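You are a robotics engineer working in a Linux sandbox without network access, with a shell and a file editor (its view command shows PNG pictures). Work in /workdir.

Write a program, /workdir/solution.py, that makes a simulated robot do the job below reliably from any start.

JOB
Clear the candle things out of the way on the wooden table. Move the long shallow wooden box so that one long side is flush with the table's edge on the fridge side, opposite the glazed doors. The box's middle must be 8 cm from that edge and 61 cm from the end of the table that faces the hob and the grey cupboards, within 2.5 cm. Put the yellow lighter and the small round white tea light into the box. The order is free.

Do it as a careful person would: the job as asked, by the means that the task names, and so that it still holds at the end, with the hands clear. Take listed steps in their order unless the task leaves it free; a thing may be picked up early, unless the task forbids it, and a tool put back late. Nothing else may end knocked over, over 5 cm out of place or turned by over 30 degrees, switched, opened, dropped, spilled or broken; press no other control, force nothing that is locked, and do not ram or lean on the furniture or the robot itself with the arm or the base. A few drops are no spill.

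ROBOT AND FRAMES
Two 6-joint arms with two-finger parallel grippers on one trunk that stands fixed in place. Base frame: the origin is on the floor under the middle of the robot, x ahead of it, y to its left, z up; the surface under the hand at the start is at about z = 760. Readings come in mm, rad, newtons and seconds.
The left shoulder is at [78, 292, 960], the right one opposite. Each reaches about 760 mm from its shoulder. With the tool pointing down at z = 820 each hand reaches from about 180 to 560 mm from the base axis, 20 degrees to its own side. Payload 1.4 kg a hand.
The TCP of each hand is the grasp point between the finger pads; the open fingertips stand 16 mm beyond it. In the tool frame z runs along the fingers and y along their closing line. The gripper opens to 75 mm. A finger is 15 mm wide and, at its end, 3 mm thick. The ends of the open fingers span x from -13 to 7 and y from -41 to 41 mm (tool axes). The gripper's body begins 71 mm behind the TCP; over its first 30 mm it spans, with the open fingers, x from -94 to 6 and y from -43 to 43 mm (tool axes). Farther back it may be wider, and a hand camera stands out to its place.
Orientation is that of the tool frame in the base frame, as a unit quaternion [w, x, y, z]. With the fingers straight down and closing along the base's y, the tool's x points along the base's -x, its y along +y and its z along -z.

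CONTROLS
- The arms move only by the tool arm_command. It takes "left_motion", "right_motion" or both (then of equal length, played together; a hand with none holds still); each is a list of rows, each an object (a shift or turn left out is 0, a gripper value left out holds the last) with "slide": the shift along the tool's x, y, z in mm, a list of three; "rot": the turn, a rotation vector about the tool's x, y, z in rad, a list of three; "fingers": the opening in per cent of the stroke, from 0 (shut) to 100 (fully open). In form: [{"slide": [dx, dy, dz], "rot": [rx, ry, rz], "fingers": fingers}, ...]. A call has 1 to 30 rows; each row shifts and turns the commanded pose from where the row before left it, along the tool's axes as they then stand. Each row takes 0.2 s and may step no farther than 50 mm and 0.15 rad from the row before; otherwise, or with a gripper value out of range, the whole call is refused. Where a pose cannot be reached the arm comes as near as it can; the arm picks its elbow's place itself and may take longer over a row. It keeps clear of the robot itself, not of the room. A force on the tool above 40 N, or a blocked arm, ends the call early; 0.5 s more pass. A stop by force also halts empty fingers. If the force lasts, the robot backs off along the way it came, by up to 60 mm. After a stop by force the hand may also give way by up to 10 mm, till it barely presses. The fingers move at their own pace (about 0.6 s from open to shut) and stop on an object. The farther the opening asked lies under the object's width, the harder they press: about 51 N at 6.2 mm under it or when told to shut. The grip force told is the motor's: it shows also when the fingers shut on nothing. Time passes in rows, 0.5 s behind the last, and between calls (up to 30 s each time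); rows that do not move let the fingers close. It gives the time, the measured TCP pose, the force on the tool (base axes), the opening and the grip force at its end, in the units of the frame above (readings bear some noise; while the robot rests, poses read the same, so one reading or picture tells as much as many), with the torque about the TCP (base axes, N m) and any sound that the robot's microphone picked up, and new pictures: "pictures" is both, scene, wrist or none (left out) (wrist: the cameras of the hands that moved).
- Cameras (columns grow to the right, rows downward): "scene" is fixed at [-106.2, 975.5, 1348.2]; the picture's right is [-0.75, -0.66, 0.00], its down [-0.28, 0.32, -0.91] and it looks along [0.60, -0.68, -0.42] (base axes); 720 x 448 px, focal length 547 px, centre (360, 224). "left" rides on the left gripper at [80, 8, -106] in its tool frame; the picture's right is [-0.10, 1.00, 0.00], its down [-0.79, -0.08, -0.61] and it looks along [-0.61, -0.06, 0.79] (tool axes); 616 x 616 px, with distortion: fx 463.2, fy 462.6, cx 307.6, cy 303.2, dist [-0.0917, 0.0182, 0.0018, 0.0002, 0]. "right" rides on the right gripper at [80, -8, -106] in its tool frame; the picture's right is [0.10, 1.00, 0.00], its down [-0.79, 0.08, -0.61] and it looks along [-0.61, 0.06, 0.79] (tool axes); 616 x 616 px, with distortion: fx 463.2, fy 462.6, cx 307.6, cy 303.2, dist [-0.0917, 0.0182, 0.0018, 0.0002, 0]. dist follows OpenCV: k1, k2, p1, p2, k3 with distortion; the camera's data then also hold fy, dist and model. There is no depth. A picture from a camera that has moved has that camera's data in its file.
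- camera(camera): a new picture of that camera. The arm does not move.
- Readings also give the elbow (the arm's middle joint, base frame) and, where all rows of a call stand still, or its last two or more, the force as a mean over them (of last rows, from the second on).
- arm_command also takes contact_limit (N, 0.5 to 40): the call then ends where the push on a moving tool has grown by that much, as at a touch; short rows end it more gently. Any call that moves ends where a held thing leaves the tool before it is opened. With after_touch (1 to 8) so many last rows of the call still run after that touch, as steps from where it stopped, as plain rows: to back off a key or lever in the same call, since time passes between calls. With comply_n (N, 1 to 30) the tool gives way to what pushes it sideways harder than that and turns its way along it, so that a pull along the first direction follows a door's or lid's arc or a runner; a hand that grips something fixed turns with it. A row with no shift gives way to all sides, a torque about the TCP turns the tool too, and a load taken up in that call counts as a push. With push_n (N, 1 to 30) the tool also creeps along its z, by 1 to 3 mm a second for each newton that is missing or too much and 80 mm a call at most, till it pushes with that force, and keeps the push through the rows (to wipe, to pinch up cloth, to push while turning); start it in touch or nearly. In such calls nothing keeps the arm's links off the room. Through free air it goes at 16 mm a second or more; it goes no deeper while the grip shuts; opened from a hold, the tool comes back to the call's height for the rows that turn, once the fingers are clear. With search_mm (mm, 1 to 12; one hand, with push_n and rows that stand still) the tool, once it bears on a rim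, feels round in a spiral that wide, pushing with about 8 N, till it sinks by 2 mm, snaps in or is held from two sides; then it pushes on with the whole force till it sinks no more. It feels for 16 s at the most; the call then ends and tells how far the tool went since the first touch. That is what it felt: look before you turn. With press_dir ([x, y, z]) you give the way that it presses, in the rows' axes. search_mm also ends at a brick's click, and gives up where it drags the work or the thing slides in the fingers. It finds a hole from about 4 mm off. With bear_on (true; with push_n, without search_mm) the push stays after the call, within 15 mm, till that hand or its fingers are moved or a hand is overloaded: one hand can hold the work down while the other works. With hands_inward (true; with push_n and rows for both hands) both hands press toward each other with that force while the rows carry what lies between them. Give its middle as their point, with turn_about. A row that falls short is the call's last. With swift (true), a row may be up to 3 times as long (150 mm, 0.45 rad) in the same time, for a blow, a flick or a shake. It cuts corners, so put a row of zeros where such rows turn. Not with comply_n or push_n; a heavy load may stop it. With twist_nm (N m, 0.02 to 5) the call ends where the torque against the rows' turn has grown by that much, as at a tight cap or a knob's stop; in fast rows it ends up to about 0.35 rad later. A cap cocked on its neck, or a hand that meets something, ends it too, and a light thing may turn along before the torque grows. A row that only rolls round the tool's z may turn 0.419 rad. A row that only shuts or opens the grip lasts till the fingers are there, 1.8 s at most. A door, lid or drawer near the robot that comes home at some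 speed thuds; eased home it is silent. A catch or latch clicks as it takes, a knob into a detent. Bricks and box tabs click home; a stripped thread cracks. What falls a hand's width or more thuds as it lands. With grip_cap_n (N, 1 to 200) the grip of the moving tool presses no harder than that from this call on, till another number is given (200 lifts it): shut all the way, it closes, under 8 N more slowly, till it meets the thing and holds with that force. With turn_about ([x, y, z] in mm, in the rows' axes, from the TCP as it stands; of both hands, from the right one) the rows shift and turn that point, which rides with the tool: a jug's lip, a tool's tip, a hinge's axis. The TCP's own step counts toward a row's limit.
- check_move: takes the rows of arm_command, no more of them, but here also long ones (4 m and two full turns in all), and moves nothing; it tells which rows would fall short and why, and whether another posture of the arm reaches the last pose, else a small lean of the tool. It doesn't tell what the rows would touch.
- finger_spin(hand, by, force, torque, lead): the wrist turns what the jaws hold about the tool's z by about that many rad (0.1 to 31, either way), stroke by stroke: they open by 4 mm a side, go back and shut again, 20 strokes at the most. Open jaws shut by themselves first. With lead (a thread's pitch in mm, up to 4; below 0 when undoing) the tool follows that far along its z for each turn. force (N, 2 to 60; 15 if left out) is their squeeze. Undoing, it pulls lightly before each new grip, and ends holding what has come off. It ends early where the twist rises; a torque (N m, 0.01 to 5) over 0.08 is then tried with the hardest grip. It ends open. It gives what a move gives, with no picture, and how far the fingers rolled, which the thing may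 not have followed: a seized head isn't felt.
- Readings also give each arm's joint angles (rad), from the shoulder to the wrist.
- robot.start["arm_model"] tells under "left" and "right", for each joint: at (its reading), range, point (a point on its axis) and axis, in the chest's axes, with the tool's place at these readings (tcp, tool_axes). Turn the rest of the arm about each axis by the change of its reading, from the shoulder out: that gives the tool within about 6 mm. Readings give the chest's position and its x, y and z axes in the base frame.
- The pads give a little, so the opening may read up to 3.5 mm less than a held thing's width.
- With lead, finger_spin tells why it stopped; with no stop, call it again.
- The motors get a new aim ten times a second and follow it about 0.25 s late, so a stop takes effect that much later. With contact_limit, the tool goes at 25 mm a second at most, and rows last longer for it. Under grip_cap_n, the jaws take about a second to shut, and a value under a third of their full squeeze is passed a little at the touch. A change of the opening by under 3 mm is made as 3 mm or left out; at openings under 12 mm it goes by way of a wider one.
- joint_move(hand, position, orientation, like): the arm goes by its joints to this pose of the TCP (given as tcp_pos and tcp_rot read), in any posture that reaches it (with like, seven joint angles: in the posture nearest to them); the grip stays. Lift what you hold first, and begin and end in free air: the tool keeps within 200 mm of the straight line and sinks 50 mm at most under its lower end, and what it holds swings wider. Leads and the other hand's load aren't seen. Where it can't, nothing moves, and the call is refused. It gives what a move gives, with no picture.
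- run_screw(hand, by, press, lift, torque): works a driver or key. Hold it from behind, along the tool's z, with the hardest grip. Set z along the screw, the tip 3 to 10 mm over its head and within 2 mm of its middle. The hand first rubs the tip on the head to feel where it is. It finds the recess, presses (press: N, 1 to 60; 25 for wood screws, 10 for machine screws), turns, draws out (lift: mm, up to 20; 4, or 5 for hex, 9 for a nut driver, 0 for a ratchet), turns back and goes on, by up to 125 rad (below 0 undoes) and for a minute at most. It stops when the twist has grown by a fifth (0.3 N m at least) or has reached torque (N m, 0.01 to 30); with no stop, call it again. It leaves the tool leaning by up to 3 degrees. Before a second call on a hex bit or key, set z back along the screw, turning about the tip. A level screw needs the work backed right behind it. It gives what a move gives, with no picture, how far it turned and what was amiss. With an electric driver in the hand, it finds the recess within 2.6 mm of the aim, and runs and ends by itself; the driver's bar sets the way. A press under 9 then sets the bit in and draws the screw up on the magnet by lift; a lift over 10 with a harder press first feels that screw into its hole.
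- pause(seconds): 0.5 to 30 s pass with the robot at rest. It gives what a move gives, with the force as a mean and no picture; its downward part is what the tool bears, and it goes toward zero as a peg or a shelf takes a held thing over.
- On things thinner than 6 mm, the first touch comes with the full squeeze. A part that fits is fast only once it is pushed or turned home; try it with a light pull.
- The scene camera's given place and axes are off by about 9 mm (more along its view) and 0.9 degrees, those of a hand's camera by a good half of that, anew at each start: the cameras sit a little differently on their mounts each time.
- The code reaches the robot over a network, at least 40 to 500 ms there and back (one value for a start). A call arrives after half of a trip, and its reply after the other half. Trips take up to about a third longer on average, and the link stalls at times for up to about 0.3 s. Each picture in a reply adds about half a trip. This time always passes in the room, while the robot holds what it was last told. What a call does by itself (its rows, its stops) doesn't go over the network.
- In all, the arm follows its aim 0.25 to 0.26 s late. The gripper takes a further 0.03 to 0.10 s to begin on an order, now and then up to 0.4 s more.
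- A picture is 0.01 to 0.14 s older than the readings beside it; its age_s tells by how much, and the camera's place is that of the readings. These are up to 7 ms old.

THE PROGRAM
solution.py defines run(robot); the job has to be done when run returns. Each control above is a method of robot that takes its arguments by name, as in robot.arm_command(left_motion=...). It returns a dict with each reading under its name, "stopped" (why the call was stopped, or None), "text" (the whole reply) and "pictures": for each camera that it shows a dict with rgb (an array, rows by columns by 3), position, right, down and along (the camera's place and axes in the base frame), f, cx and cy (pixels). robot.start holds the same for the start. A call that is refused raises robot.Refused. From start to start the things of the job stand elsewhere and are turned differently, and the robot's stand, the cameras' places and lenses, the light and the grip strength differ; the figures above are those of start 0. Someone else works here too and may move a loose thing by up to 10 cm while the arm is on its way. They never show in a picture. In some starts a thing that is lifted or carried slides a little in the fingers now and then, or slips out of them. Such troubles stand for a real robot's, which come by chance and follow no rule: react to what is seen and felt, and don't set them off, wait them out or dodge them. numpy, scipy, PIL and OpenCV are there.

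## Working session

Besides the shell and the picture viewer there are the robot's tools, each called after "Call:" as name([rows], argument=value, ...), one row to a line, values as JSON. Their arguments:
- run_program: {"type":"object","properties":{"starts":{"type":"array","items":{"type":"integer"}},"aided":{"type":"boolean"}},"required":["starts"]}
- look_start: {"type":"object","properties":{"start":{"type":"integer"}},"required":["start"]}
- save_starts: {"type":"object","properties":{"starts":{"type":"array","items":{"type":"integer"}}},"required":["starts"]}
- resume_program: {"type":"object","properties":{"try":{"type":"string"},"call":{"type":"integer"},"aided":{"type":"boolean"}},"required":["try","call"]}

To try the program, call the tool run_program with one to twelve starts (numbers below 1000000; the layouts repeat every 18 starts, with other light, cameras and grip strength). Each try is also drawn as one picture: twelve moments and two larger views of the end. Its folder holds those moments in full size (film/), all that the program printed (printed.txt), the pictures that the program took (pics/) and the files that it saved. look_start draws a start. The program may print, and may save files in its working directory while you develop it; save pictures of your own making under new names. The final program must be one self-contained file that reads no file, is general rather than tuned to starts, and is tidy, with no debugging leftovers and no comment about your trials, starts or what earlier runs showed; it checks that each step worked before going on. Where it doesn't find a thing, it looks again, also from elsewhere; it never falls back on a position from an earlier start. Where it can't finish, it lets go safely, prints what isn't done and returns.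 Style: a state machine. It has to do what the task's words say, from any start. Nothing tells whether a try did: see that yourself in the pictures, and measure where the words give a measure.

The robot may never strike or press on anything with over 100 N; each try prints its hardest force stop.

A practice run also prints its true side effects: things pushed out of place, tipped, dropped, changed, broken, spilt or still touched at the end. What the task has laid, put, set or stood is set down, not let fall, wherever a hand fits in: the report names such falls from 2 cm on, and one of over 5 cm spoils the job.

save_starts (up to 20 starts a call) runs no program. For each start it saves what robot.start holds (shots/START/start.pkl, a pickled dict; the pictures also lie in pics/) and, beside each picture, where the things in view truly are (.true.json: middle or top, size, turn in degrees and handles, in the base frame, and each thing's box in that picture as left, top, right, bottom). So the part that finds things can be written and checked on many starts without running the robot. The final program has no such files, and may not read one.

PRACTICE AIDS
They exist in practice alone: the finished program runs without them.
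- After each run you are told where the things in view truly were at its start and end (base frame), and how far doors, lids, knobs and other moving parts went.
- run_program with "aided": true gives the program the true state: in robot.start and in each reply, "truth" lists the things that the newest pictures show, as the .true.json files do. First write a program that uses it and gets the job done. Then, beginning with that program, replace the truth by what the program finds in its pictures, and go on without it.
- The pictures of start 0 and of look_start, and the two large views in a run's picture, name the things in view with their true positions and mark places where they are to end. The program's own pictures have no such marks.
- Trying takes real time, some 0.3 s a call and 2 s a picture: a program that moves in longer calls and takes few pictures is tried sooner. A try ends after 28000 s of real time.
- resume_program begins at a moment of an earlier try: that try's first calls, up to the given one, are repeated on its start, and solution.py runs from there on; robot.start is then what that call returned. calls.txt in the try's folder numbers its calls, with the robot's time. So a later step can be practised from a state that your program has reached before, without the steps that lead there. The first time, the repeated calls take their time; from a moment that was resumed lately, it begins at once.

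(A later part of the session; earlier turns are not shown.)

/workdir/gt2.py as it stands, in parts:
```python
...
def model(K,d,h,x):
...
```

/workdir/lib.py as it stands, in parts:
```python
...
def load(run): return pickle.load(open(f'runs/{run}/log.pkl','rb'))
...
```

```bash
mkdir -p /workdir/src && cd /workdir && cat > src/a_base.py <<'E'
"""Set the wooden box along the table's edge and put the lighter and the tea light into it.

Lengths are in mm and angles in rad. The table's edge on the fridge side is the one next to
the robot; the end that faces the hob lies to the robot's left.
"""

import itertools
from dataclasses import dataclass

import cv2
import numpy as np
from scipy import ndimage

# The job
FROM_EDGE, FROM_END = 80.0, 610.0
EDGE_MARGIN = 3.0  # keeps the box's side from overhanging the edge

# The things
TABLE_Z = 760.0
BOX_LENGTH, BOX_WIDTH, BOX_HEIGHT, BOX_WALL, BOX_FLOOR = 320.0, 160.0, 30.0, 8.0, 6.0
TEA_LIGHT, LIGHTER = "tea light", "lighter"
ITEM_SIZE = {TEA_LIGHT: (38.0, 38.0, 14.0), LIGHTER: (78.0, 22.0, 11.0)}
POT_HEIGHT = 190.0

# The hand, in its tool frame
STROKE = 75.0
FINGER_ENDS = np.array([[5.0, 0.0, 16.0], [-7.0, 0.0, 16.0]])
PINCH = np.array([-1.5, 0.0, 11.0])  # meets the middle of a flat thing that is picked up

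UP = np.array([0.0, 0.0, 1.0])
deg = np.radians


# ---------------------------------------------------------------------------- geometry

def rotation(vector):
    return cv2.Rodrigues(np.asarray(vector, float))[0]


def rotation_vector(matrix):
    skew = (matrix - matrix.T)[[2, 0, 1], [1, 2, 0]] / 2
    sine = np.linalg.norm(skew)
    return skew * np.arctan2(sine, (np.trace(matrix) - 1) / 2) / max(sine, 1e-12)


def heading(angle):
    return np.array([np.cos(angle), np.sin(angle)])


def wrap(angle, period=2 * np.pi):
    return (angle + period / 2) % period - period / 2


def at_height(xy, z):
    xy = np.asarray(xy, float)
    return np.concatenate([xy, np.full(xy.shape[:-1] + (1,), float(z))], axis=-1)


@dataclass
class Pose:
    """A frame in the base frame: its origin and its axes as columns."""
    pos: np.ndarray
    axes: np.ndarray

    @staticmethod
    def downward(pos, yaw, tilt):
        """A tool that points down, leaning by tilt so that its fingers reach along yaw."""
        axes = rotation([0, 0, yaw]) @ rotation([0, -tilt, 0]) @ np.diag([-1.0, 1.0, -1.0])
        return Pose(np.array(pos, float), axes)

    def place(self, points):
        return self.pos + np.asarray(points) @ self.axes.T

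    def shifted(self, shift):
        return Pose(self.pos + shift, self.axes)

    def backed(self, distance):
        return self.shifted(-distance * self.axes[:, 2])

    def offset_to(self, other):
        return other.pos - self.pos, rotation_vector(other.axes @ self.axes.T)

    def moved(self, shift, turn):
        return Pose(self.pos + shift, rotation(turn) @ self.axes)

    def line_to(self, other, stride, turn_stride):
        """Evenly spaced poses up to and including the other one."""
        shift, turn = self.offset_to(other)
        count = max(1, int(np.ceil(max(np.linalg.norm(shift) / stride, np.linalg.norm(turn) / turn_stride))))
        return [self.moved(shift * k / count, turn * k / count) for k in range(1, count + 1)]


@dataclass
class Spot:
    """Where something lies on the table: its middle and the direction of its length."""
    xy: np.ndarray
    yaw: float = 0.0

    @property
    def axes(self):
        return np.array([heading(self.yaw), heading(self.yaw + np.pi / 2)]).T

    def place(self, points):
        return self.xy + np.asarray(points, float) @ self.axes.T

    def local(self, points):
        return (np.asarray(points, float) - self.xy) @ self.axes

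    def distance(self, other):
        return float(np.linalg.norm(self.xy - other.xy))

    def outside(self, points, length, width):
        """Signed distance of points from a rectangle that lies here."""
        over = np.abs(self.local(points)) - [length / 2, width / 2]
        return np.linalg.norm(np.maximum(over, 0), axis=-1) + np.minimum(over.max(axis=-1), 0)


def hand_spheres(gap):
    """Spheres (x, y, z, radius) in the tool frame that fill the fingers, wrist and camera."""
    finger = [(-1, 2, 12, 5), (-4, 3, 0, 8), (-1, 7, -20, 9), (-22, 5, -20, 8), (-5, 12, -40, 13),
              (-42, 8, -40, 12), (-8, 16, -58, 16), (-45, 16, -60, 16), (-84, 8, -62, 11)]
    spheres = [(x, side * (gap / 2 + y), z, r) for x, y, z, r in finger for side in (-1, 1)]
    spheres += [(x, y, -85, 17) for x in (-10, -44, -78) for y in (-28, 0, 28)]
    spheres += [(-44, 0, -125, 36), (-44, 0, -180, 40), (-100, 0, -167, 36), (30, 0, -125, 12), (90, 0, -120, 22)]
    return np.array(spheres, float)


class Chain:
    """The kinematics of one arm."""

    def __init__(self, model, chest):
        self.used = [k for k, axis in enumerate(model["axis"]) if np.linalg.norm(axis) > 0.5]
        self.rest = np.array(model["at"])[self.used]
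        self.limits = np.array(model["range"])[self.used]
        self.points = chest.place(np.array(model["point"])[self.used])
        self.axes = np.array(model["axis"])[self.used] @ chest.axes.T
        self.axes /= np.linalg.norm(self.axes, axis=1, keepdims=True)
        self.tool = Pose(chest.place(model["tcp"]), chest.axes @ orthonormal(np.array(model["tool_axes"]).T))

    def forward(self, joints):
        """The tool's pose, and a point on each joint's axis with that axis."""
        turn, shift, points, axes = np.eye(3), np.zeros(3), [], []
        for point, axis, angle in zip(self.points, self.axes, joints - self.rest):
            points.append(turn @ point + shift)
            axes.append(turn @ axis)
            turn = turn @ rotation(axis * angle)
            shift = points[-1] - turn @ point
        return Pose(turn @ self.tool.pos + shift, turn @ self.tool.axes), np.array(points), np.array(axes)

    def solve(self, pose, joints):
        """Joint angles near the given ones that reach the pose short of any limit, or None."""
        lever = 200.0
        low, high = self.limits[:, 0] + 0.02, self.limits[:, 1] - 0.02
        low[2] += 0.25  # a nearly straight elbow sags and sticks
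        for _ in range(30):
            tool, points, axes = self.forward(joints)
            shift, turn = tool.offset_to(pose)
            miss = np.r_[shift, lever * turn]
            if np.linalg.norm(miss) < 0.2:
                return joints
            jacobian = np.c_[np.cross(axes, tool.pos - points), lever * axes].T
            step = np.linalg.solve(jacobian.T @ jacobian + 50 * np.eye(6), jacobian.T @ miss)
            after = np.clip(joints + step * min(1.0, 0.5 / np.abs(step).max()), low, high)
            if np.abs(after - joints).max() < 1e-4:
                break
            joints = after
        return None


def orthonormal(matrix):
    left, _, right = np.linalg.svd(matrix)
    return left @ right


def quaternion_axes(quaternion):
    w, vector = quaternion[0], np.array(quaternion[1:], float)
    sine = np.linalg.norm(vector)
    return rotation(vector * 2 * np.arctan2(sine, w) / max(sine, 1e-12))
E
cat > src/c_arm.py <<'E'


# ---------------------------------------------------------------------------- the arms

class Trouble(Exception):
    """A step did not work out; the state machine lets go, looks again and decides anew."""


class Arm:
    """One arm. Poses passed in and out are true ones: the readings' errors are allowed for."""

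    def __init__(self, robot, name, calibration):
        self.robot, self.name, self.calibration = robot, name, calibration
        self.chain = calibration.chains[name]
        self.reply = robot.start
        self.command = self.reading

    @property
    def reading(self):
        return Pose(np.array(self.reply[f"{self.name}_tcp_pos"], float),
                    quaternion_axes(self.reply[f"{self.name}_tcp_rot"]))

    @property
    def joints(self):
        return np.array(self.reply[f"{self.name}_joint angles"])[self.chain.used]

    @property
    def gap(self):
        return self.reply[f"{self.name}_finger_gap"]

    @property
    def pose(self):
        return self.calibration.true_pose(self.name, self.joints, self.reading)

    def solve(self, pose, joints=None):
        """The joint readings at which the tool truly has this pose, or None."""
        return self.calibration.solve(self.name, pose, self.joints if joints is None else joints)

    def solve_path(self, poses, joints=None):
        """The joint readings at the last of the poses if all of them can be reached, else None."""
        for pose in poses:
            joints = self.solve(pose, joints)
            if joints is None:
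                break
        return joints

    def _play(self, commands, gap=None, **options):
        """Send the commanded poses as rows. Returns why the robot stopped early, or None."""
        for first in range(0, len(commands), 30):
            rows, last = [], self.command
            for pose in commands[first:first + 30]:
                rows.append({"slide": (last.axes.T @ (pose.pos - last.pos)).tolist(),
                             "rot": rotation_vector(last.axes.T @ pose.axes).tolist()})
                if gap is not None:
                    rows[-1]["fingers"] = float(np.clip(100 * gap / STROKE, 0, 100))
                last = pose
            self.reply = self.robot.arm_command(**{f"{self.name}_motion": rows}, **options)
            shift, turn = self.reading.offset_to(last)
            astray = np.linalg.norm(shift) > 30 or np.linalg.norm(turn) > deg(8)
            fell_short = astray or "out of reach" in self.reply["text"]
            self.command = self.reading if self.reply["stopped"] or fell_short else last
            if self.reply["stopped"]:
                return self.reply["stopped"]
        return None

    def _aim(self, pose):
        """The command that takes the tool from where it is to the pose, keeping its present lag."""
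        return self.command.moved(*self.pose.offset_to(pose))

    def transit_path(self, goal, start=None):
        """Commanded poses from joint readings to joint readings; every one of them is in reach."""
        start = self.joints if start is None else start
        shares = np.linspace(0, 1, 9)
        coarse = [self.chain.forward(start + (goal - start) * s)[0] for s in shares]
        offsets = [a.offset_to(b) for a, b in zip(coarse, coarse[1:])]
        rows = max(max(np.linalg.norm(shift) / 35, np.linalg.norm(turn) / 0.11) for shift, turn in offsets)
        count = int(np.ceil(rows * len(offsets))) + 1
        return [self.chain.forward(start + (goal - start) * k / count)[0] for k in range(1, count + 1)]

    def transit(self, pose, gap=None):
        """A longer move through free air."""
        goal = self.solve(pose)
        if goal is None:
            raise Trouble(f"the {self.name} hand cannot reach a pose on its way")
        path = self.transit_path(goal)
        stop = self._play(self.command.line_to(path[0], 45, 0.14) + path[1:], gap)
        if stop:
            raise Trouble(stop)

    def move(self, pose, within=None, stride=20.0, gap=None):
        """A straight move; with a tolerance, what friction left undone is made up afterwards."""
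        for _ in range(4):
            stop = self._play(self.command.line_to(self._aim(pose), stride, 0.1), gap)
            if stop:
                raise Trouble(stop)
            shift, turn = self.pose.offset_to(pose)
            if within is None or max(np.linalg.norm(shift), 100 * np.linalg.norm(turn)) < within:
                break

    def glide(self, poses):
        """Pass through the poses in short moves, each of which corrects the one before."""
        for pose in poses:
            for step in self.pose.line_to(pose, 35.0, 0.25):
                self.move(step, stride=15.0)

    def touch_down(self, expected, beyond=14.0):
        """Lower the tool till it rests on something. Returns the height that it got to."""
        below = expected.shifted(-beyond * UP)
        for _ in range(8):
            before = self.pose.pos[2]
            stop = self._play(self.command.line_to(self._aim(below), 4.0, 0.1), contact_limit=7.0)
            if stop and "changed by as much as was asked" not in stop:
                raise Trouble(stop)
            if before - self.pose.pos[2] < 0.8:
                break
        return self.pose.pos[2]

    def fingers(self, gap, force=200.0):
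        """Open or shut the fingers on the spot."""
        self._play([self.command] * (2 if gap else 5), gap, grip_cap_n=force)

    def picture(self):
        self.reply = self.robot.camera(camera=self.name)
        return self.reply["pictures"][self.name]
E
cat > src/d_plan.py <<'E'


# ---------------------------------------------------------------------------- planning

LOOK_BACK = 110.0  # distance from a grasp at which the hand stops to look
CARRY_HEIGHT = BOX_HEIGHT + 12.0
WALL_GAP = 44.0
ITEM_GAP = {TEA_LIGHT: 64.0, LIGHTER: 50.0}


class Layout:
    """What is known to stand on the table."""

    def __init__(self):
        self.box = None
        self.items = {}
        self.pots = []  # (middle, radius)
        self.mat = np.empty((0, 2))  # points on its outline

    def in_box(self, name):
        spot = self.items.get(name)
        return spot is not None and self.box.outside(spot.xy, BOX_LENGTH, BOX_WIDTH) < -BOX_WALL - 6

    def posts(self, names):
        """Upright cylinders (x, y, radius, top) for the pots and the named items."""
        posts = [(*xy, radius, TABLE_Z + POT_HEIGHT) for xy, radius in self.pots]
        for name in names:
            length, width, height = ITEM_SIZE[name]
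            for along in np.unique([width - length, 0, length - width]) / 2:
                posts.append((*self.items[name].place([along, 0]), width / 2 + 1, TABLE_Z + BOX_FLOOR + height))
        return np.array(posts).reshape(-1, 4)

    def clearance(self, poses, gap, touching=None):
        """Least distance of the hand from all but the thing that it is meant to touch."""
        spheres = hand_spheres(gap)
        centres = np.concatenate([pose.place(spheres[:, :3]) for pose in poses])
        radii = np.tile(spheres[:, 3], len(poses))
        xy, z = centres[:, :2], centres[:, 2]
        solids = [(np.linalg.norm(xy - post[:2], axis=1) - post[2], post[3])
                  for post in self.posts(name for name in self.items if name != touching)]
        if self.box is not None and touching != "box":
            to_wall = np.abs(self.box.outside(xy, BOX_LENGTH - BOX_WALL, BOX_WIDTH - BOX_WALL)) - BOX_WALL / 2
            solids.append((to_wall, TABLE_Z + BOX_HEIGHT))
        gaps = [np.hypot(np.maximum(aside, 0), np.maximum(z - top, 0)) - radii for aside, top in solids]
        gaps.append((z - TABLE_Z - radii)[radii > 12])
        return min(gap.min() for gap in gaps)

    def box_clearance(self, spots):
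        """For each place of the box, its distance from the things that stand outside it."""
        posts = self.posts(name for name in self.items if not self.in_box(name))
        points = np.concatenate([posts[:, :2], self.mat, [[1e4, 0.0]]])
        radii = np.r_[posts[:, 2], np.zeros(len(self.mat) + 1)]
        return np.array([(spot.outside(points, BOX_LENGTH, BOX_WIDTH) - radii).min() for spot in spots])


def pinch_pose(xy, floor, yaw, tilt):
    """The tool's pose with its fingertips on the floor, either side of a flat thing at xy."""
    pose = Pose.downward([0, 0, 0], yaw, tilt)
    return pose.shifted(np.r_[xy - pose.place(PINCH)[:2], floor - pose.place(FINGER_ENDS)[:, 2].min()])


def crowding(clearance, wanted):
    """The cost of having less room than wanted."""
    return 0.25 * max(0.0, wanted - clearance) ** 2


@dataclass
class Pick:
    """A way to take an item and to set it down in the box."""
    arm: Arm
    yaw: float
    tilt: float
    drop: Spot


def plan_drop(layout, arm, name, tilt, joints):
    """The best place and tool yaw for setting an item down in the box, and its cost."""
    length, width, _ = ITEM_SIZE[name]
    options = []
    for along, turn in itertools.product((-90, -55, -20, 20, 55, 90), (0, -20, 20, -40, 40)):
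        xy = layout.box.place([along, 0])
        reach = xy - arm.chain.points[0][:2]
        yaw = np.arctan2(reach[1], reach[0]) + deg(turn)
        pose = pinch_pose(xy, TABLE_Z + BOX_FLOOR, yaw, tilt)
        room = layout.clearance([pose, pose.backed(50)], width + 20, touching=name)
        others = [np.linalg.norm(xy - spot.xy) - length / 2 - 20 for other, spot in layout.items.items()
                  if other != name]
        cost = crowding(room, 20) + crowding(min(others, default=99), 35)
        cost += 0.1 * abs(turn) + 0.1 * abs(abs(along) - 55) + 0.05 * np.linalg.norm(reach)
        if room > 3:
            options.append((cost, Spot(xy, yaw), pose))
    for cost, spot, pose in sorted(options, key=lambda option: option[0]):
        if arm.solve_path([pose.shifted(CARRY_HEIGHT * UP), pose, pose.backed(70)], joints) is not None:
            return spot, cost
    return None, np.inf


def plan_pick(layout, arms, name):
    """The roomiest and most upright grasp of an item from which the box can be reached."""
    spot, options = layout.items[name], []
    for arm in arms:
        reach = spot.xy - arm.chain.points[0][:2]
        outward = np.arctan2(reach[1], reach[0])
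        if name == LIGHTER:
            along = outward + wrap(spot.yaw - outward, np.pi)
            yaws = [(along + flip + deg(skew), 3.0 * abs(skew)) for flip in (0, -np.pi, np.pi)
                    for skew in (0, -12, 12)]
        else:
            yaws = [(outward + deg(turn), 0.0) for turn in range(-100, 101, 10)]
        for (yaw, cost), tilt in itertools.product(yaws, range(0, 43, 3)):
            if abs(yaw - outward) > deg(115):
                continue
            pose = pinch_pose(spot.xy, TABLE_Z, yaw, deg(tilt))
            way = [pose, pose.backed(40), pose.backed(LOOK_BACK), pose.shifted(CARRY_HEIGHT * UP)]
            room = layout.clearance(way, ITEM_GAP[name], touching=name)
            cost += crowding(room, 20) + 0.8 * tilt + 5 * abs(yaw - outward) + 0.1 * np.linalg.norm(reach)
            if room > -3:
                options.append((cost, arm, yaw, deg(tilt), way))
    for _, arm, yaw, tilt, way in sorted(options, key=lambda option: option[0]):
        spare = way[0].shifted(at_height(12 * heading(yaw), -8))
        joints = arm.solve_path([spare] + way)
        if joints is not None:
            drop, _ = plan_drop(layout, arm, name, tilt, joints)
            if drop is not None:
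                return Pick(arm, yaw, tilt, drop)
    return None


@dataclass
class Hold:
    """A way to hold the box by a long wall and to slide it along a route."""
    arm: Arm
    point: np.ndarray  # in the box's frame
    turn: float  # the tool's yaw against the box's
    tilt: float
    route: list

    def pose(self, box):
        tips = TABLE_Z + BOX_FLOOR + 5.0
        return pinch_pose(box.place(self.point), tips, box.yaw + self.turn, self.tilt)


def plan_route(layout, goal):
    """Places of the box on the shortest roomy way to the goal, and the cost of that way."""
    start, best = layout.box, (np.inf, None)
    first_steps = [(0, 0), (0, 40), (0, 90), (-40, 40), (-60, 0), (40, 0), (0, -40)]
    last_steps = [(0, 0), (0, 80), (0, 150), (0, 220), (0, 300), (60, 150), (60, 220), (0, -80)]
    for first, last in itertools.product(first_steps, last_steps):
        corners = [start, Spot(start.xy + first, start.yaw), Spot(goal.xy + last, goal.yaw), goal]
        route, length = [], 0.0
        for a, b in zip(corners, corners[1:]):
            count = int(np.ceil(max(a.distance(b) / 25, abs(b.yaw - a.yaw) / deg(8))))
            route += [Spot(a.xy + (b.xy - a.xy) * s, a.yaw + (b.yaw - a.yaw) * s)
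                      for s in np.linspace(0, 1, count + 1)[1:]]
            length += a.distance(b)
        room = layout.box_clearance([start] + route)
        stays_on_table = min(spot.xy[0] for spot in corners) > min(start.xy[0], goal.xy[0]) - 1
        if route and stays_on_table and room.min() > min(room[0] - 1, 5):
            cost = length + sum(crowding(gap, 35) for gap in room)
            best = min(best, (cost, route), key=lambda option: option[0])
    return best


def plan_hold(layout, arms, goal):
    """The easiest hold by which one hand can take the box all the way to its goal."""
    box, options = layout.box, []
    nearest = box.yaw + wrap(goal.yaw - box.yaw, np.pi)
    for yaw in (nearest, nearest - np.pi * np.sign(nearest - box.yaw)):
        if abs(yaw - box.yaw) > deg(140):
            continue
        length, route = plan_route(layout, Spot(goal.xy, yaw))
        if route is None:
            continue
        for arm, side, along, turn, tilt in itertools.product(
                arms, (-1, 1), (0, -45, 45, -90, 90), (0, np.pi), (0, 12, 24)):
            hold = Hold(arm, np.array([along, side * (BOX_WIDTH - BOX_WALL) / 2]), turn, deg(tilt), route)
            poses = [hold.pose(spot) for spot in [box] + route]
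            room = min(layout.clearance([poses[0].backed(LOOK_BACK), poses[0]], WALL_GAP, touching="box"),
                       layout.clearance(poses[-1:], WALL_GAP, touching="box"))
            if room > 0:
                reach = max(np.linalg.norm(pose.pos - arm.chain.points[0]) for pose in (poses[0], poses[-1]))
                cost = 0.2 * length + crowding(room, 25) + 0.5 * abs(along) + 2 * tilt + 0.2 * reach
                options.append((cost, hold, poses))
    for _, hold, poses in sorted(options, key=lambda option: option[0]):
        ends = [poses[0].backed(LOOK_BACK)], [poses[-1], poses[-1].backed(60)]
        if hold.arm.solve_path(ends[0] + poses[::3] + ends[1]) is not None:
            return hold
    return None
E
cat > src/x_aided.py <<'E'

class Calibration:
    def __init__(self, start):
        chest = Pose(np.array(start["chest position"], float), np.array(start["chest axes"], float).T)
        self.chains = {n: Chain(start["arm_model"][n], chest) for n in ("left", "right")}
    def true_pose(self, name, joints, reading): return reading
    def solve(self, name, pose, joints): return self.chains[name].solve(pose, joints)

def P(x,y,z,yaw,tilt): return Pose.downward([x,y,z],deg(yaw),deg(tilt))
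def job(robot):
    cal=Calibration(robot.start); L,R=Arm(robot,'left',cal),Arm(robot,'right',cal); lay=Layout(); T={}
    def upd(reply):
        for t in reply.get('truth',[]): T[t['name']]=t
        sp=lambda n: Spot(np.array(T[n]['centre'][:2]),deg(T[n]['yaw']))
        if 'seed box' in T: lay.box=sp('seed box')
        for n in ITEM_SIZE:
            if n in T: lay.items[n]=sp(n)
        lay.pots=[(sp(n).xy,T[n]['size'][0]/2) for n in('jade plant','carved coconut bowl') if n in T]
        if 'glass table mat' in T:
            e=np.linspace(-1,1,15); lay.mat=sp('glass table mat').place([(155*a,117*b) for a in e for b in e if max(abs(a),abs(b))==1])
    def look(a,tag): robot.tag=tag; a.picture(); upd(a.reply)
    upd(robot.start)
    ty=T['drop-leaf table']['top'][1]; goal=Spot(np.array([329.,ty-273]),np.pi/2)
    home={L:P(230,330,1025,5,4),R:P(270,goal.xy[1]-270,1040,42,8)}
    for a,p in ((L,P(240,440,1025,15,4)),(R,P(230,-60,1010,5,4)),(R,P(300,-200,1085,15,22)),(L,P(230,180,1020,-10,4)),(L,P(320,230,1080,-25,22)),(L,home[L]),(R,home[R])):
        a.transit(p,0); look(a,'survey')
    def do_box():
        h=plan_hold(lay,[L,R],goal); a=h.arm; print('hold',a.name,h.point,h.turn,h.tilt,len(h.route),lay.box_clearance(h.route).round())
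        b0=lay.box
        a.transit(h.pose(lay.box).backed(LOOK_BACK),WALL_GAP); look(a,'boxlook')
        if lay.box.distance(b0)>10: print('moved'); return do_box()
        a.move(h.pose(lay.box).backed(40),within=3); look(a,'boxhover'); look(R,'observe')
        if lay.box.distance(b0)>10: print('moved'); return do_box()
        a.move(h.pose(lay.box),within=2.5,stride=10); a.fingers(0); print('gap',a.gap)
        a.glide([h.pose(s).shifted(2*UP) for s in h.route[1::2]+h.route[-1:]]); a.move(h.pose(h.route[-1]),within=2)
        look(R,'held'); print(T['seed box'])
        a.fingers(WALL_GAP); a.move(a.pose.backed(60)); a.transit(P(230,230,1020,-15,4),0); look(L,'check'); look(R,'check'); a.transit(home[a],0)
    def do_item(n):
        k=plan_pick(lay,[L,R],n); a=k.arm; print('pick',n,a.name,np.degrees([k.yaw,k.tilt]),k.drop)
        s0=lay.items[n]; fl=T[n]['foot_top_z'][0]
        g=lambda: pinch_pose(lay.items[n].xy,fl,k.yaw,k.tilt)
        a.transit(g().backed(LOOK_BACK),ITEM_GAP[n]); look(a,'look '+n)
        for back in (50,22):
            if lay.items[n].distance(s0)>10: print('moved',lay.items[n]); a.move(a.pose.backed(40)); a.transit(home[a],0); look(a,'survey'); return do_item(n)
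            a.move(g().backed(back),within=2.5); look(a,'hover '+n)
        z=a.touch_down(g()); print('touch',z-g().pos[2],a.pose.pos-g().pos); look(a,'down '+n)
        a.fingers(0,20); print('gap',a.gap,a.reply[a.name+'_finger_force']); look(a,'grip '+n); print(T[n])
        z=a.pose.pos[2]+CARRY_HEIGHT-(fl-760)
        a.move(a.pose.shifted((z-a.pose.pos[2])*UP),within=3,stride=10); look(a,'lifted '+n); print(T[n])
        d=pinch_pose(k.drop.xy,TABLE_Z+BOX_FLOOR,k.drop.yaw,k.tilt)
        a.glide([d.shifted((z-d.pos[2])*UP)]); look(a,'over '+n); print(T[n])
        a.move(d.shifted(12*UP)); print('down',a.touch_down(d)-d.pos[2]); a.fingers(ITEM_SIZE[n][1]+20); look(a,'set '+n); print(T[n])
        a.move(a.pose.backed(70)); a.transit(P(230,230,1020,-15,4) if a is L else home[a],0); look(L,'check'); look(R,'check'); a.transit(home[a],0)
    for f in (do_box,lambda:do_item(TEA_LIGHT),lambda:do_item(LIGHTER)):
        for attempt in range(3):
            try: f(); break
            except Trouble as e:
                print('TROUBLE',e)
                for a in (L,R):
                    if a.pose.pos[2]<900: look(a,'trouble'); a.fingers(60); a.move(a.pose.shifted(70*UP)); a.transit(home[a],0)
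                look(L,'check'); look(R,'check'); print(T)
def run(robot): job(robot)
E
cat > src/z_debug.py <<'E'


class _Tap:
    def __init__(s, robot):
        s.r, s.start, s.Refused, s.tag, s.log = robot, robot.start, robot.Refused, '', [dict(robot.start, tag='start')]
        s.trace = []
    def __getattr__(s, name):
        def call(**kw):
            r = getattr(s.r, name)(**kw)
            d = dict(r, tag=s.tag, call=name); d['args'] = kw; s.log.append(d)
            for h in ('left', 'right'):
                if h + '_motion' in kw:
                    s.trace.append(f"{len(s.log)-1} t{r['time_s']} {h} n{len(kw[h+'_motion'])} {r[h+'_tcp_pos']} F{r[h+'_wrist_force']} gap {r[h+'_finger_gap']} {(r['stopped'] or '')[:110]} {[l for l in r['text'].splitlines() if 'reach' in l or 'sound' in l]}")
            return r
        return call
_run = run
def run(robot):
    import pickle
    np.set_printoptions(precision=1, suppress=True, linewidth=160)
    tap = _Tap(robot)
    try: _run(tap)
    finally:
        pickle.dump(tap.log, open('log.pkl', 'wb')); open('trace.txt', 'w').write('\n'.join(tap.trace))
E
cat src/a_base.py src/c_arm.py src/d_plan.py src/x_aided.py src/z_debug.py > solution.py
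cat > tplan.py <<'E'
import time,json,pickle,numpy as np
exec(open('solution.py').read())
np.set_printoptions(precision=1,suppress=True,linewidth=160)
class Rb: pass
for s in range(18):
    r=Rb(); r.start=pickle.load(open(f'shots/{s}/start.pkl','rb'))
    T={t['name']:t for c in('scene','left','right') for t in json.load(open(f'shots/{s}/pics/000_{c}.true.json'))['things']}
    cal=Calibration(r.start); A=[Arm(r,n,cal) for n in('left','right')]; lay=Layout(); ty=T['drop-leaf table']['top'][1]
    sp=lambda n: Spot(np.array(T[n]['centre'][:2]),deg(T[n]['yaw']))
    lay.box=sp('seed box'); lay.items={n:sp(n) for n in ITEM_SIZE}; lay.pots=[(np.array([662,ty-382.]),50),(np.array([690,ty-505.]),60)]
    e=np.linspace(-1,1,15); lay.mat=sp('glass table mat').place([(155*a,117*b) for a in e for b in e if max(abs(a),abs(b))==1])
    goal=Spot(np.array([329.,ty-273]),np.pi/2); t=time.time(); h=plan_hold(lay,A,goal)
    o=f"{s} {h.arm.name} {h.point} {np.degrees([h.turn,h.tilt,h.route[-1].yaw])} n{len(h.route)} room {lay.box_clearance(h.route).min():.0f} {time.time()-t:.1f}s"
    lay.box=goal
    for n in ITEM_SIZE:
        t=time.time(); k=plan_pick(lay,A,n)
        if k is None: o+=' | NONE'; continue
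        g=pinch_pose(lay.items[n].xy,760,k.yaw,k.tilt)
        o+=f" | {k.arm.name} {np.degrees([k.yaw,k.tilt])} room {lay.clearance([g],ITEM_GAP[n],n):.0f} drop {k.drop.xy-goal.xy} {np.degrees(k.drop.yaw):.0f} {time.time()-t:.1f}s"; lay.items[n]=k.drop
    print(o)
E
python3 tplan.py
```

```text
0 left [  0. -76.] [  0.   0. -90.] n18 room 36 0.2s | left [-38.4  27. ] room 21 drop [ 0. 55.] -35 0.1s | right [42. 33.] room 18 drop [  0. -55.] 48 0.0s
1 left [ 0. 76.] [  0.   0. -90.] n21 room 34 0.3s | left [-26.4  21. ] room 19 drop [ 0. 55.] -35 0.4s | right [42. 33.] room 18 drop [  0. -55.] 48 0.0s
2 left [  0. -76.] [  0.   0. -90.] n21 room 36 0.3s | left [-34.7  24. ] room 20 drop [ 0. 55.] -35 0.4s | right [42. 33.] room 18 drop [  0. -55.] 48 0.0s
3 left [  0. -76.] [  0.   0. -90.] n21 room 25 0.3s | right [32.6 12. ] room 44 drop [  0. -55.] 43 0.4s | right [42. 33.] room 18 drop [ 0. 55.] 53 0.0s
4 left [-45.  76.] [  0.   0. -90.] n21 room 30 0.3s | left [-20.1  24. ] room 41 drop [ 0. 55.] -35 0.6s | right [42. 33.] room 18 drop [  0. -55.] 48 0.0s
5 left [  0. -76.] [  0.   0. -90.] n21 room 33 0.3s | left [-26.9  18. ] room 43 drop [ 0. 55.] -41 0.6s | right [42. 33.] room 18 drop [  0. -55.] 43 0.0s
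6 left [  0. -76.] [  0.   0. -90.] n18 room 36 0.2s | right [32.6 12. ] room 44 drop [  0. -55.] 43 0.4s | right [42. 33.] room 18 drop [ 0. 55.] 53 0.0s
7 left [  0. -76.] [  0.   0. -90.] n18 room 36 0.2s | left [-20.8  21. ] room 39 drop [ 0. 55.] -35 0.5s | right [42. 33.] room 18 drop [  0. -55.] 48 0.0s
8 left [ 0. 76.] [  0.   0. -90.] n21 room 31 0.2s | left [-31.5  12. ] room 32 drop [ 0. 55.] -35 0.3s | right [42. 33.] room 18 drop [  0. -55.] 48 0.0s
9 left [  0. -76.] [  0.   0. -90.] n18 room 35 0.2s | left [-42.8  27. ] room 22 drop [ 0. 55.] -35 0.4s | right [42. 33.] room 18 drop [  0. -55.] 48 0.0s
10 left [  0. -76.] [ 0.  0. 90.] n12 room 29 0.2s | left [-24.3  15. ] room 23 drop [ 0. 55.] -27 0.3s | right [42. 33.] room 18 drop [  0. -55.] 53 0.0s
11 left [ 0. 76.] [  0.   0. -90.] n21 room 24 0.3s | left [-37.6  27. ] room 21 drop [ 0. 55.] -35 0.1s | right [42. 33.] room 18 drop [  0. -55.] 48 0.0s
12 left [  0. -76.] [  0.   0. -90.] n18 room 36 0.2s | left [-24.  18.] room 24 drop [ 0. 55.] -27 0.3s | right [42. 33.] room 18 drop [  0. -55.] 53 0.0s
13 left [  0. -76.] [  0.   0. -90.] n18 room 36 0.2s | left [-42.3  33. ] room 18 drop [ 0. 55.] -35 0.2s | right [42. 33.] room 18 drop [  0. -55.] 48 0.0s
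14 left [  0. -76.] [ 0.  0. 90.] n12 room 36 0.2s | left [-14.8  24. ] room 42 drop [ 0. 55.] -27 0.5s | right [42. 33.] room 18 drop [  0. -55.] 53 0.0s
15 left [-45.  76.] [  0.   0. -90.] n24 room 30 0.3s | right [32.9  9. ] room 44 drop [  0. -55.] 43 0.2s | right [42. 33.] room 18 drop [ 0. 55.] 53 0.0s
16 left [  0. -76.] [ 0.  0. 90.] n12 room 32 0.2s | left [-30.1  18. ] room 19 drop [ 0. 55.] -27 0.3s | right [42. 33.] room 18 drop [  0. -55.] 53 0.0s
17 left [ 0. 76.] [  0.   0. -90.] n18 room 36 0.2s | left [-59.5  42. ] room 17 drop [ 0. 55.] -27 0.1s | right [42. 33.] room 18 drop [  0. -55.] 53 0.0s
```

```bash
cd /workdir && ls && ls src runs && wc -l src/*.py && cat src/a_base.py
```

```text
chroma.py
exp
gt.py
gt2.py
gt3.py
gt4.py
hull.py
kin.py
lib.py
mont.py
pics
runs
shots
solution.py
src
start0
tplan.py
runs:
002_start15
003_start0
004_start1
005_start15
005_start16
005_start7

src:
a_base.py
c_arm.py
d_plan.py
x_aided.py
z_debug.py
  178 src/a_base.py
  124 src/c_arm.py
  188 src/d_plan.py
   62 src/x_aided.py
   23 src/z_debug.py
  575 total
"""Set the wooden box along the table's edge and put the lighter and the tea light into it.

Lengths are in mm and angles in rad. The table's edge on the fridge side is the one next to
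the robot; the end that faces the hob lies to the robot's left.
"""

import itertools
from dataclasses import dataclass

import cv2
import numpy as np
from scipy import ndimage

# The job
FROM_EDGE, FROM_END = 80.0, 610.0
EDGE_MARGIN = 3.0  # keeps the box's side from overhanging the edge

# The things
TABLE_Z = 760.0
BOX_LENGTH, BOX_WIDTH, BOX_HEIGHT, BOX_WALL, BOX_FLOOR = 320.0, 160.0, 30.0, 8.0, 6.0
TEA_LIGHT, LIGHTER = "tea light", "lighter"
ITEM_SIZE = {TEA_LIGHT: (38.0, 38.0, 14.0), LIGHTER: (78.0, 22.0, 11.0)}
POT_HEIGHT = 190.0

# The hand, in its tool frame
STROKE = 75.0
FINGER_ENDS = np.array([[5.0, 0.0, 16.0], [-7.0, 0.0, 16.0]])
PINCH = np.array([-1.5, 0.0, 11.0])  # meets the middle of a flat thing that is picked up

UP = np.array([0.0, 0.0, 1.0])
deg = np.radians


# ---------------------------------------------------------------------------- geometry

def rotation(vector):
    return cv2.Rodrigues(np.asarray(vector, float))[0]


def rotation_vector(matrix):
    skew = (matrix - matrix.T)[[2, 0, 1], [1, 2, 0]] / 2
    sine = np.linalg.norm(skew)
    return skew * np.arctan2(sine, (np.trace(matrix) - 1) / 2) / max(sine, 1e-12)


def heading(angle):
    return np.array([np.cos(angle), np.sin(angle)])


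def wrap(angle, period=2 * np.pi):
    return (angle + period / 2) % period - period / 2


def at_height(xy, z):
    xy = np.asarray(xy, float)
    return np.concatenate([xy, np.full(xy.shape[:-1] + (1,), float(z))], axis=-1)


@dataclass
class Pose:
    """A frame in the base frame: its origin and its axes as columns."""
    pos: np.ndarray
    axes: np.ndarray

    @staticmethod
    def downward(pos, yaw, tilt):
        """A tool that points down, leaning by tilt so that its fingers reach along yaw."""
        axes = rotation([0, 0, yaw]) @ rotation([0, -tilt, 0]) @ np.diag([-1.0, 1.0, -1.0])
        return Pose(np.array(pos, float), axes)

    def place(self, points):
        return self.pos + np.asarray(points) @ self.axes.T

    def shifted(self, shift):
        return Pose(self.pos + shift, self.axes)

    def backed(self, distance):
        return self.shifted(-distance * self.axes[:, 2])

    def offset_to(self, other):
        return other.pos - self.pos, rotation_vector(other.axes @ self.axes.T)

    def moved(self, shift, turn):
        return Pose(self.pos + shift, rotation(turn) @ self.axes)

    def line_to(self, other, stride, turn_stride):
        """Evenly spaced poses up to and including the other one."""
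        shift, turn = self.offset_to(other)
        count = max(1, int(np.ceil(max(np.linalg.norm(shift) / stride, np.linalg.norm(turn) / turn_stride))))
        return [self.moved(shift * k / count, turn * k / count) for k in range(1, count + 1)]


@dataclass
class Spot:
    """Where something lies on the table: its middle and the direction of its length."""
    xy: np.ndarray
    yaw: float = 0.0

    @property
    def axes(self):
        return np.array([heading(self.yaw), heading(self.yaw + np.pi / 2)]).T

    def place(self, points):
        return self.xy + np.asarray(points, float) @ self.axes.T

    def local(self, points):
        return (np.asarray(points, float) - self.xy) @ self.axes

    def distance(self, other):
        return float(np.linalg.norm(self.xy - other.xy))

    def outside(self, points, length, width):
        """Signed distance of points from a rectangle that lies here."""
        over = np.abs(self.local(points)) - [length / 2, width / 2]
        return np.linalg.norm(np.maximum(over, 0), axis=-1) + np.minimum(over.max(axis=-1), 0)


def hand_spheres(gap):
    """Spheres (x, y, z, radius) in the tool frame that fill the fingers, wrist and camera."""
    finger = [(-1, 2, 12, 5), (-4, 3, 0, 8), (-1, 7, -20, 9), (-22, 5, -20, 8), (-5, 12, -40, 13),
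              (-42, 8, -40, 12), (-8, 16, -58, 16), (-45, 16, -60, 16), (-84, 8, -62, 11)]
    spheres = [(x, side * (gap / 2 + y), z, r) for x, y, z, r in finger for side in (-1, 1)]
    spheres += [(x, y, -85, 17) for x in (-10, -44, -78) for y in (-28, 0, 28)]
    spheres += [(-44, 0, -125, 36), (-44, 0, -180, 40), (-100, 0, -167, 36), (30, 0, -125, 12), (90, 0, -120, 22)]
    return np.array(spheres, float)


class Chain:
    """The kinematics of one arm."""

    def __init__(self, model, chest):
        self.used = [k for k, axis in enumerate(model["axis"]) if np.linalg.norm(axis) > 0.5]
        self.rest = np.array(model["at"])[self.used]
        self.limits = np.array(model["range"])[self.used]
        self.points = chest.place(np.array(model["point"])[self.used])
        self.axes = np.array(model["axis"])[self.used] @ chest.axes.T
        self.axes /= np.linalg.norm(self.axes, axis=1, keepdims=True)
        self.tool = Pose(chest.place(model["tcp"]), chest.axes @ orthonormal(np.array(model["tool_axes"]).T))

    def forward(self, joints):
        """The tool's pose, and a point on each joint's axis with that axis."""
        turn, shift, points, axes = np.eye(3), np.zeros(3), [], []
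        for point, axis, angle in zip(self.points, self.axes, joints - self.rest):
            points.append(turn @ point + shift)
            axes.append(turn @ axis)
            turn = turn @ rotation(axis * angle)
            shift = points[-1] - turn @ point
        return Pose(turn @ self.tool.pos + shift, turn @ self.tool.axes), np.array(points), np.array(axes)

    def solve(self, pose, joints):
        """Joint angles near the given ones that reach the pose short of any limit, or None."""
        lever = 200.0
        low, high = self.limits[:, 0] + 0.02, self.limits[:, 1] - 0.02
        low[2] += 0.25  # a nearly straight elbow sags and sticks
        for _ in range(30):
            tool, points, axes = self.forward(joints)
            shift, turn = tool.offset_to(pose)
            miss = np.r_[shift, lever * turn]
            if np.linalg.norm(miss) < 0.2:
                return joints
            jacobian = np.c_[np.cross(axes, tool.pos - points), lever * axes].T
            step = np.linalg.solve(jacobian.T @ jacobian + 50 * np.eye(6), jacobian.T @ miss)
            after = np.clip(joints + step * min(1.0, 0.5 / np.abs(step).max()), low, high)
            if np.abs(after - joints).max() < 1e-4:
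                break
            joints = after
        return None


def orthonormal(matrix):
    left, _, right = np.linalg.svd(matrix)
    return left @ right


def quaternion_axes(quaternion):
    w, vector = quaternion[0], np.array(quaternion[1:], float)
    sine = np.linalg.norm(vector)
    return rotation(vector * 2 * np.arctan2(sine, w) / max(sine, 1e-12))
```

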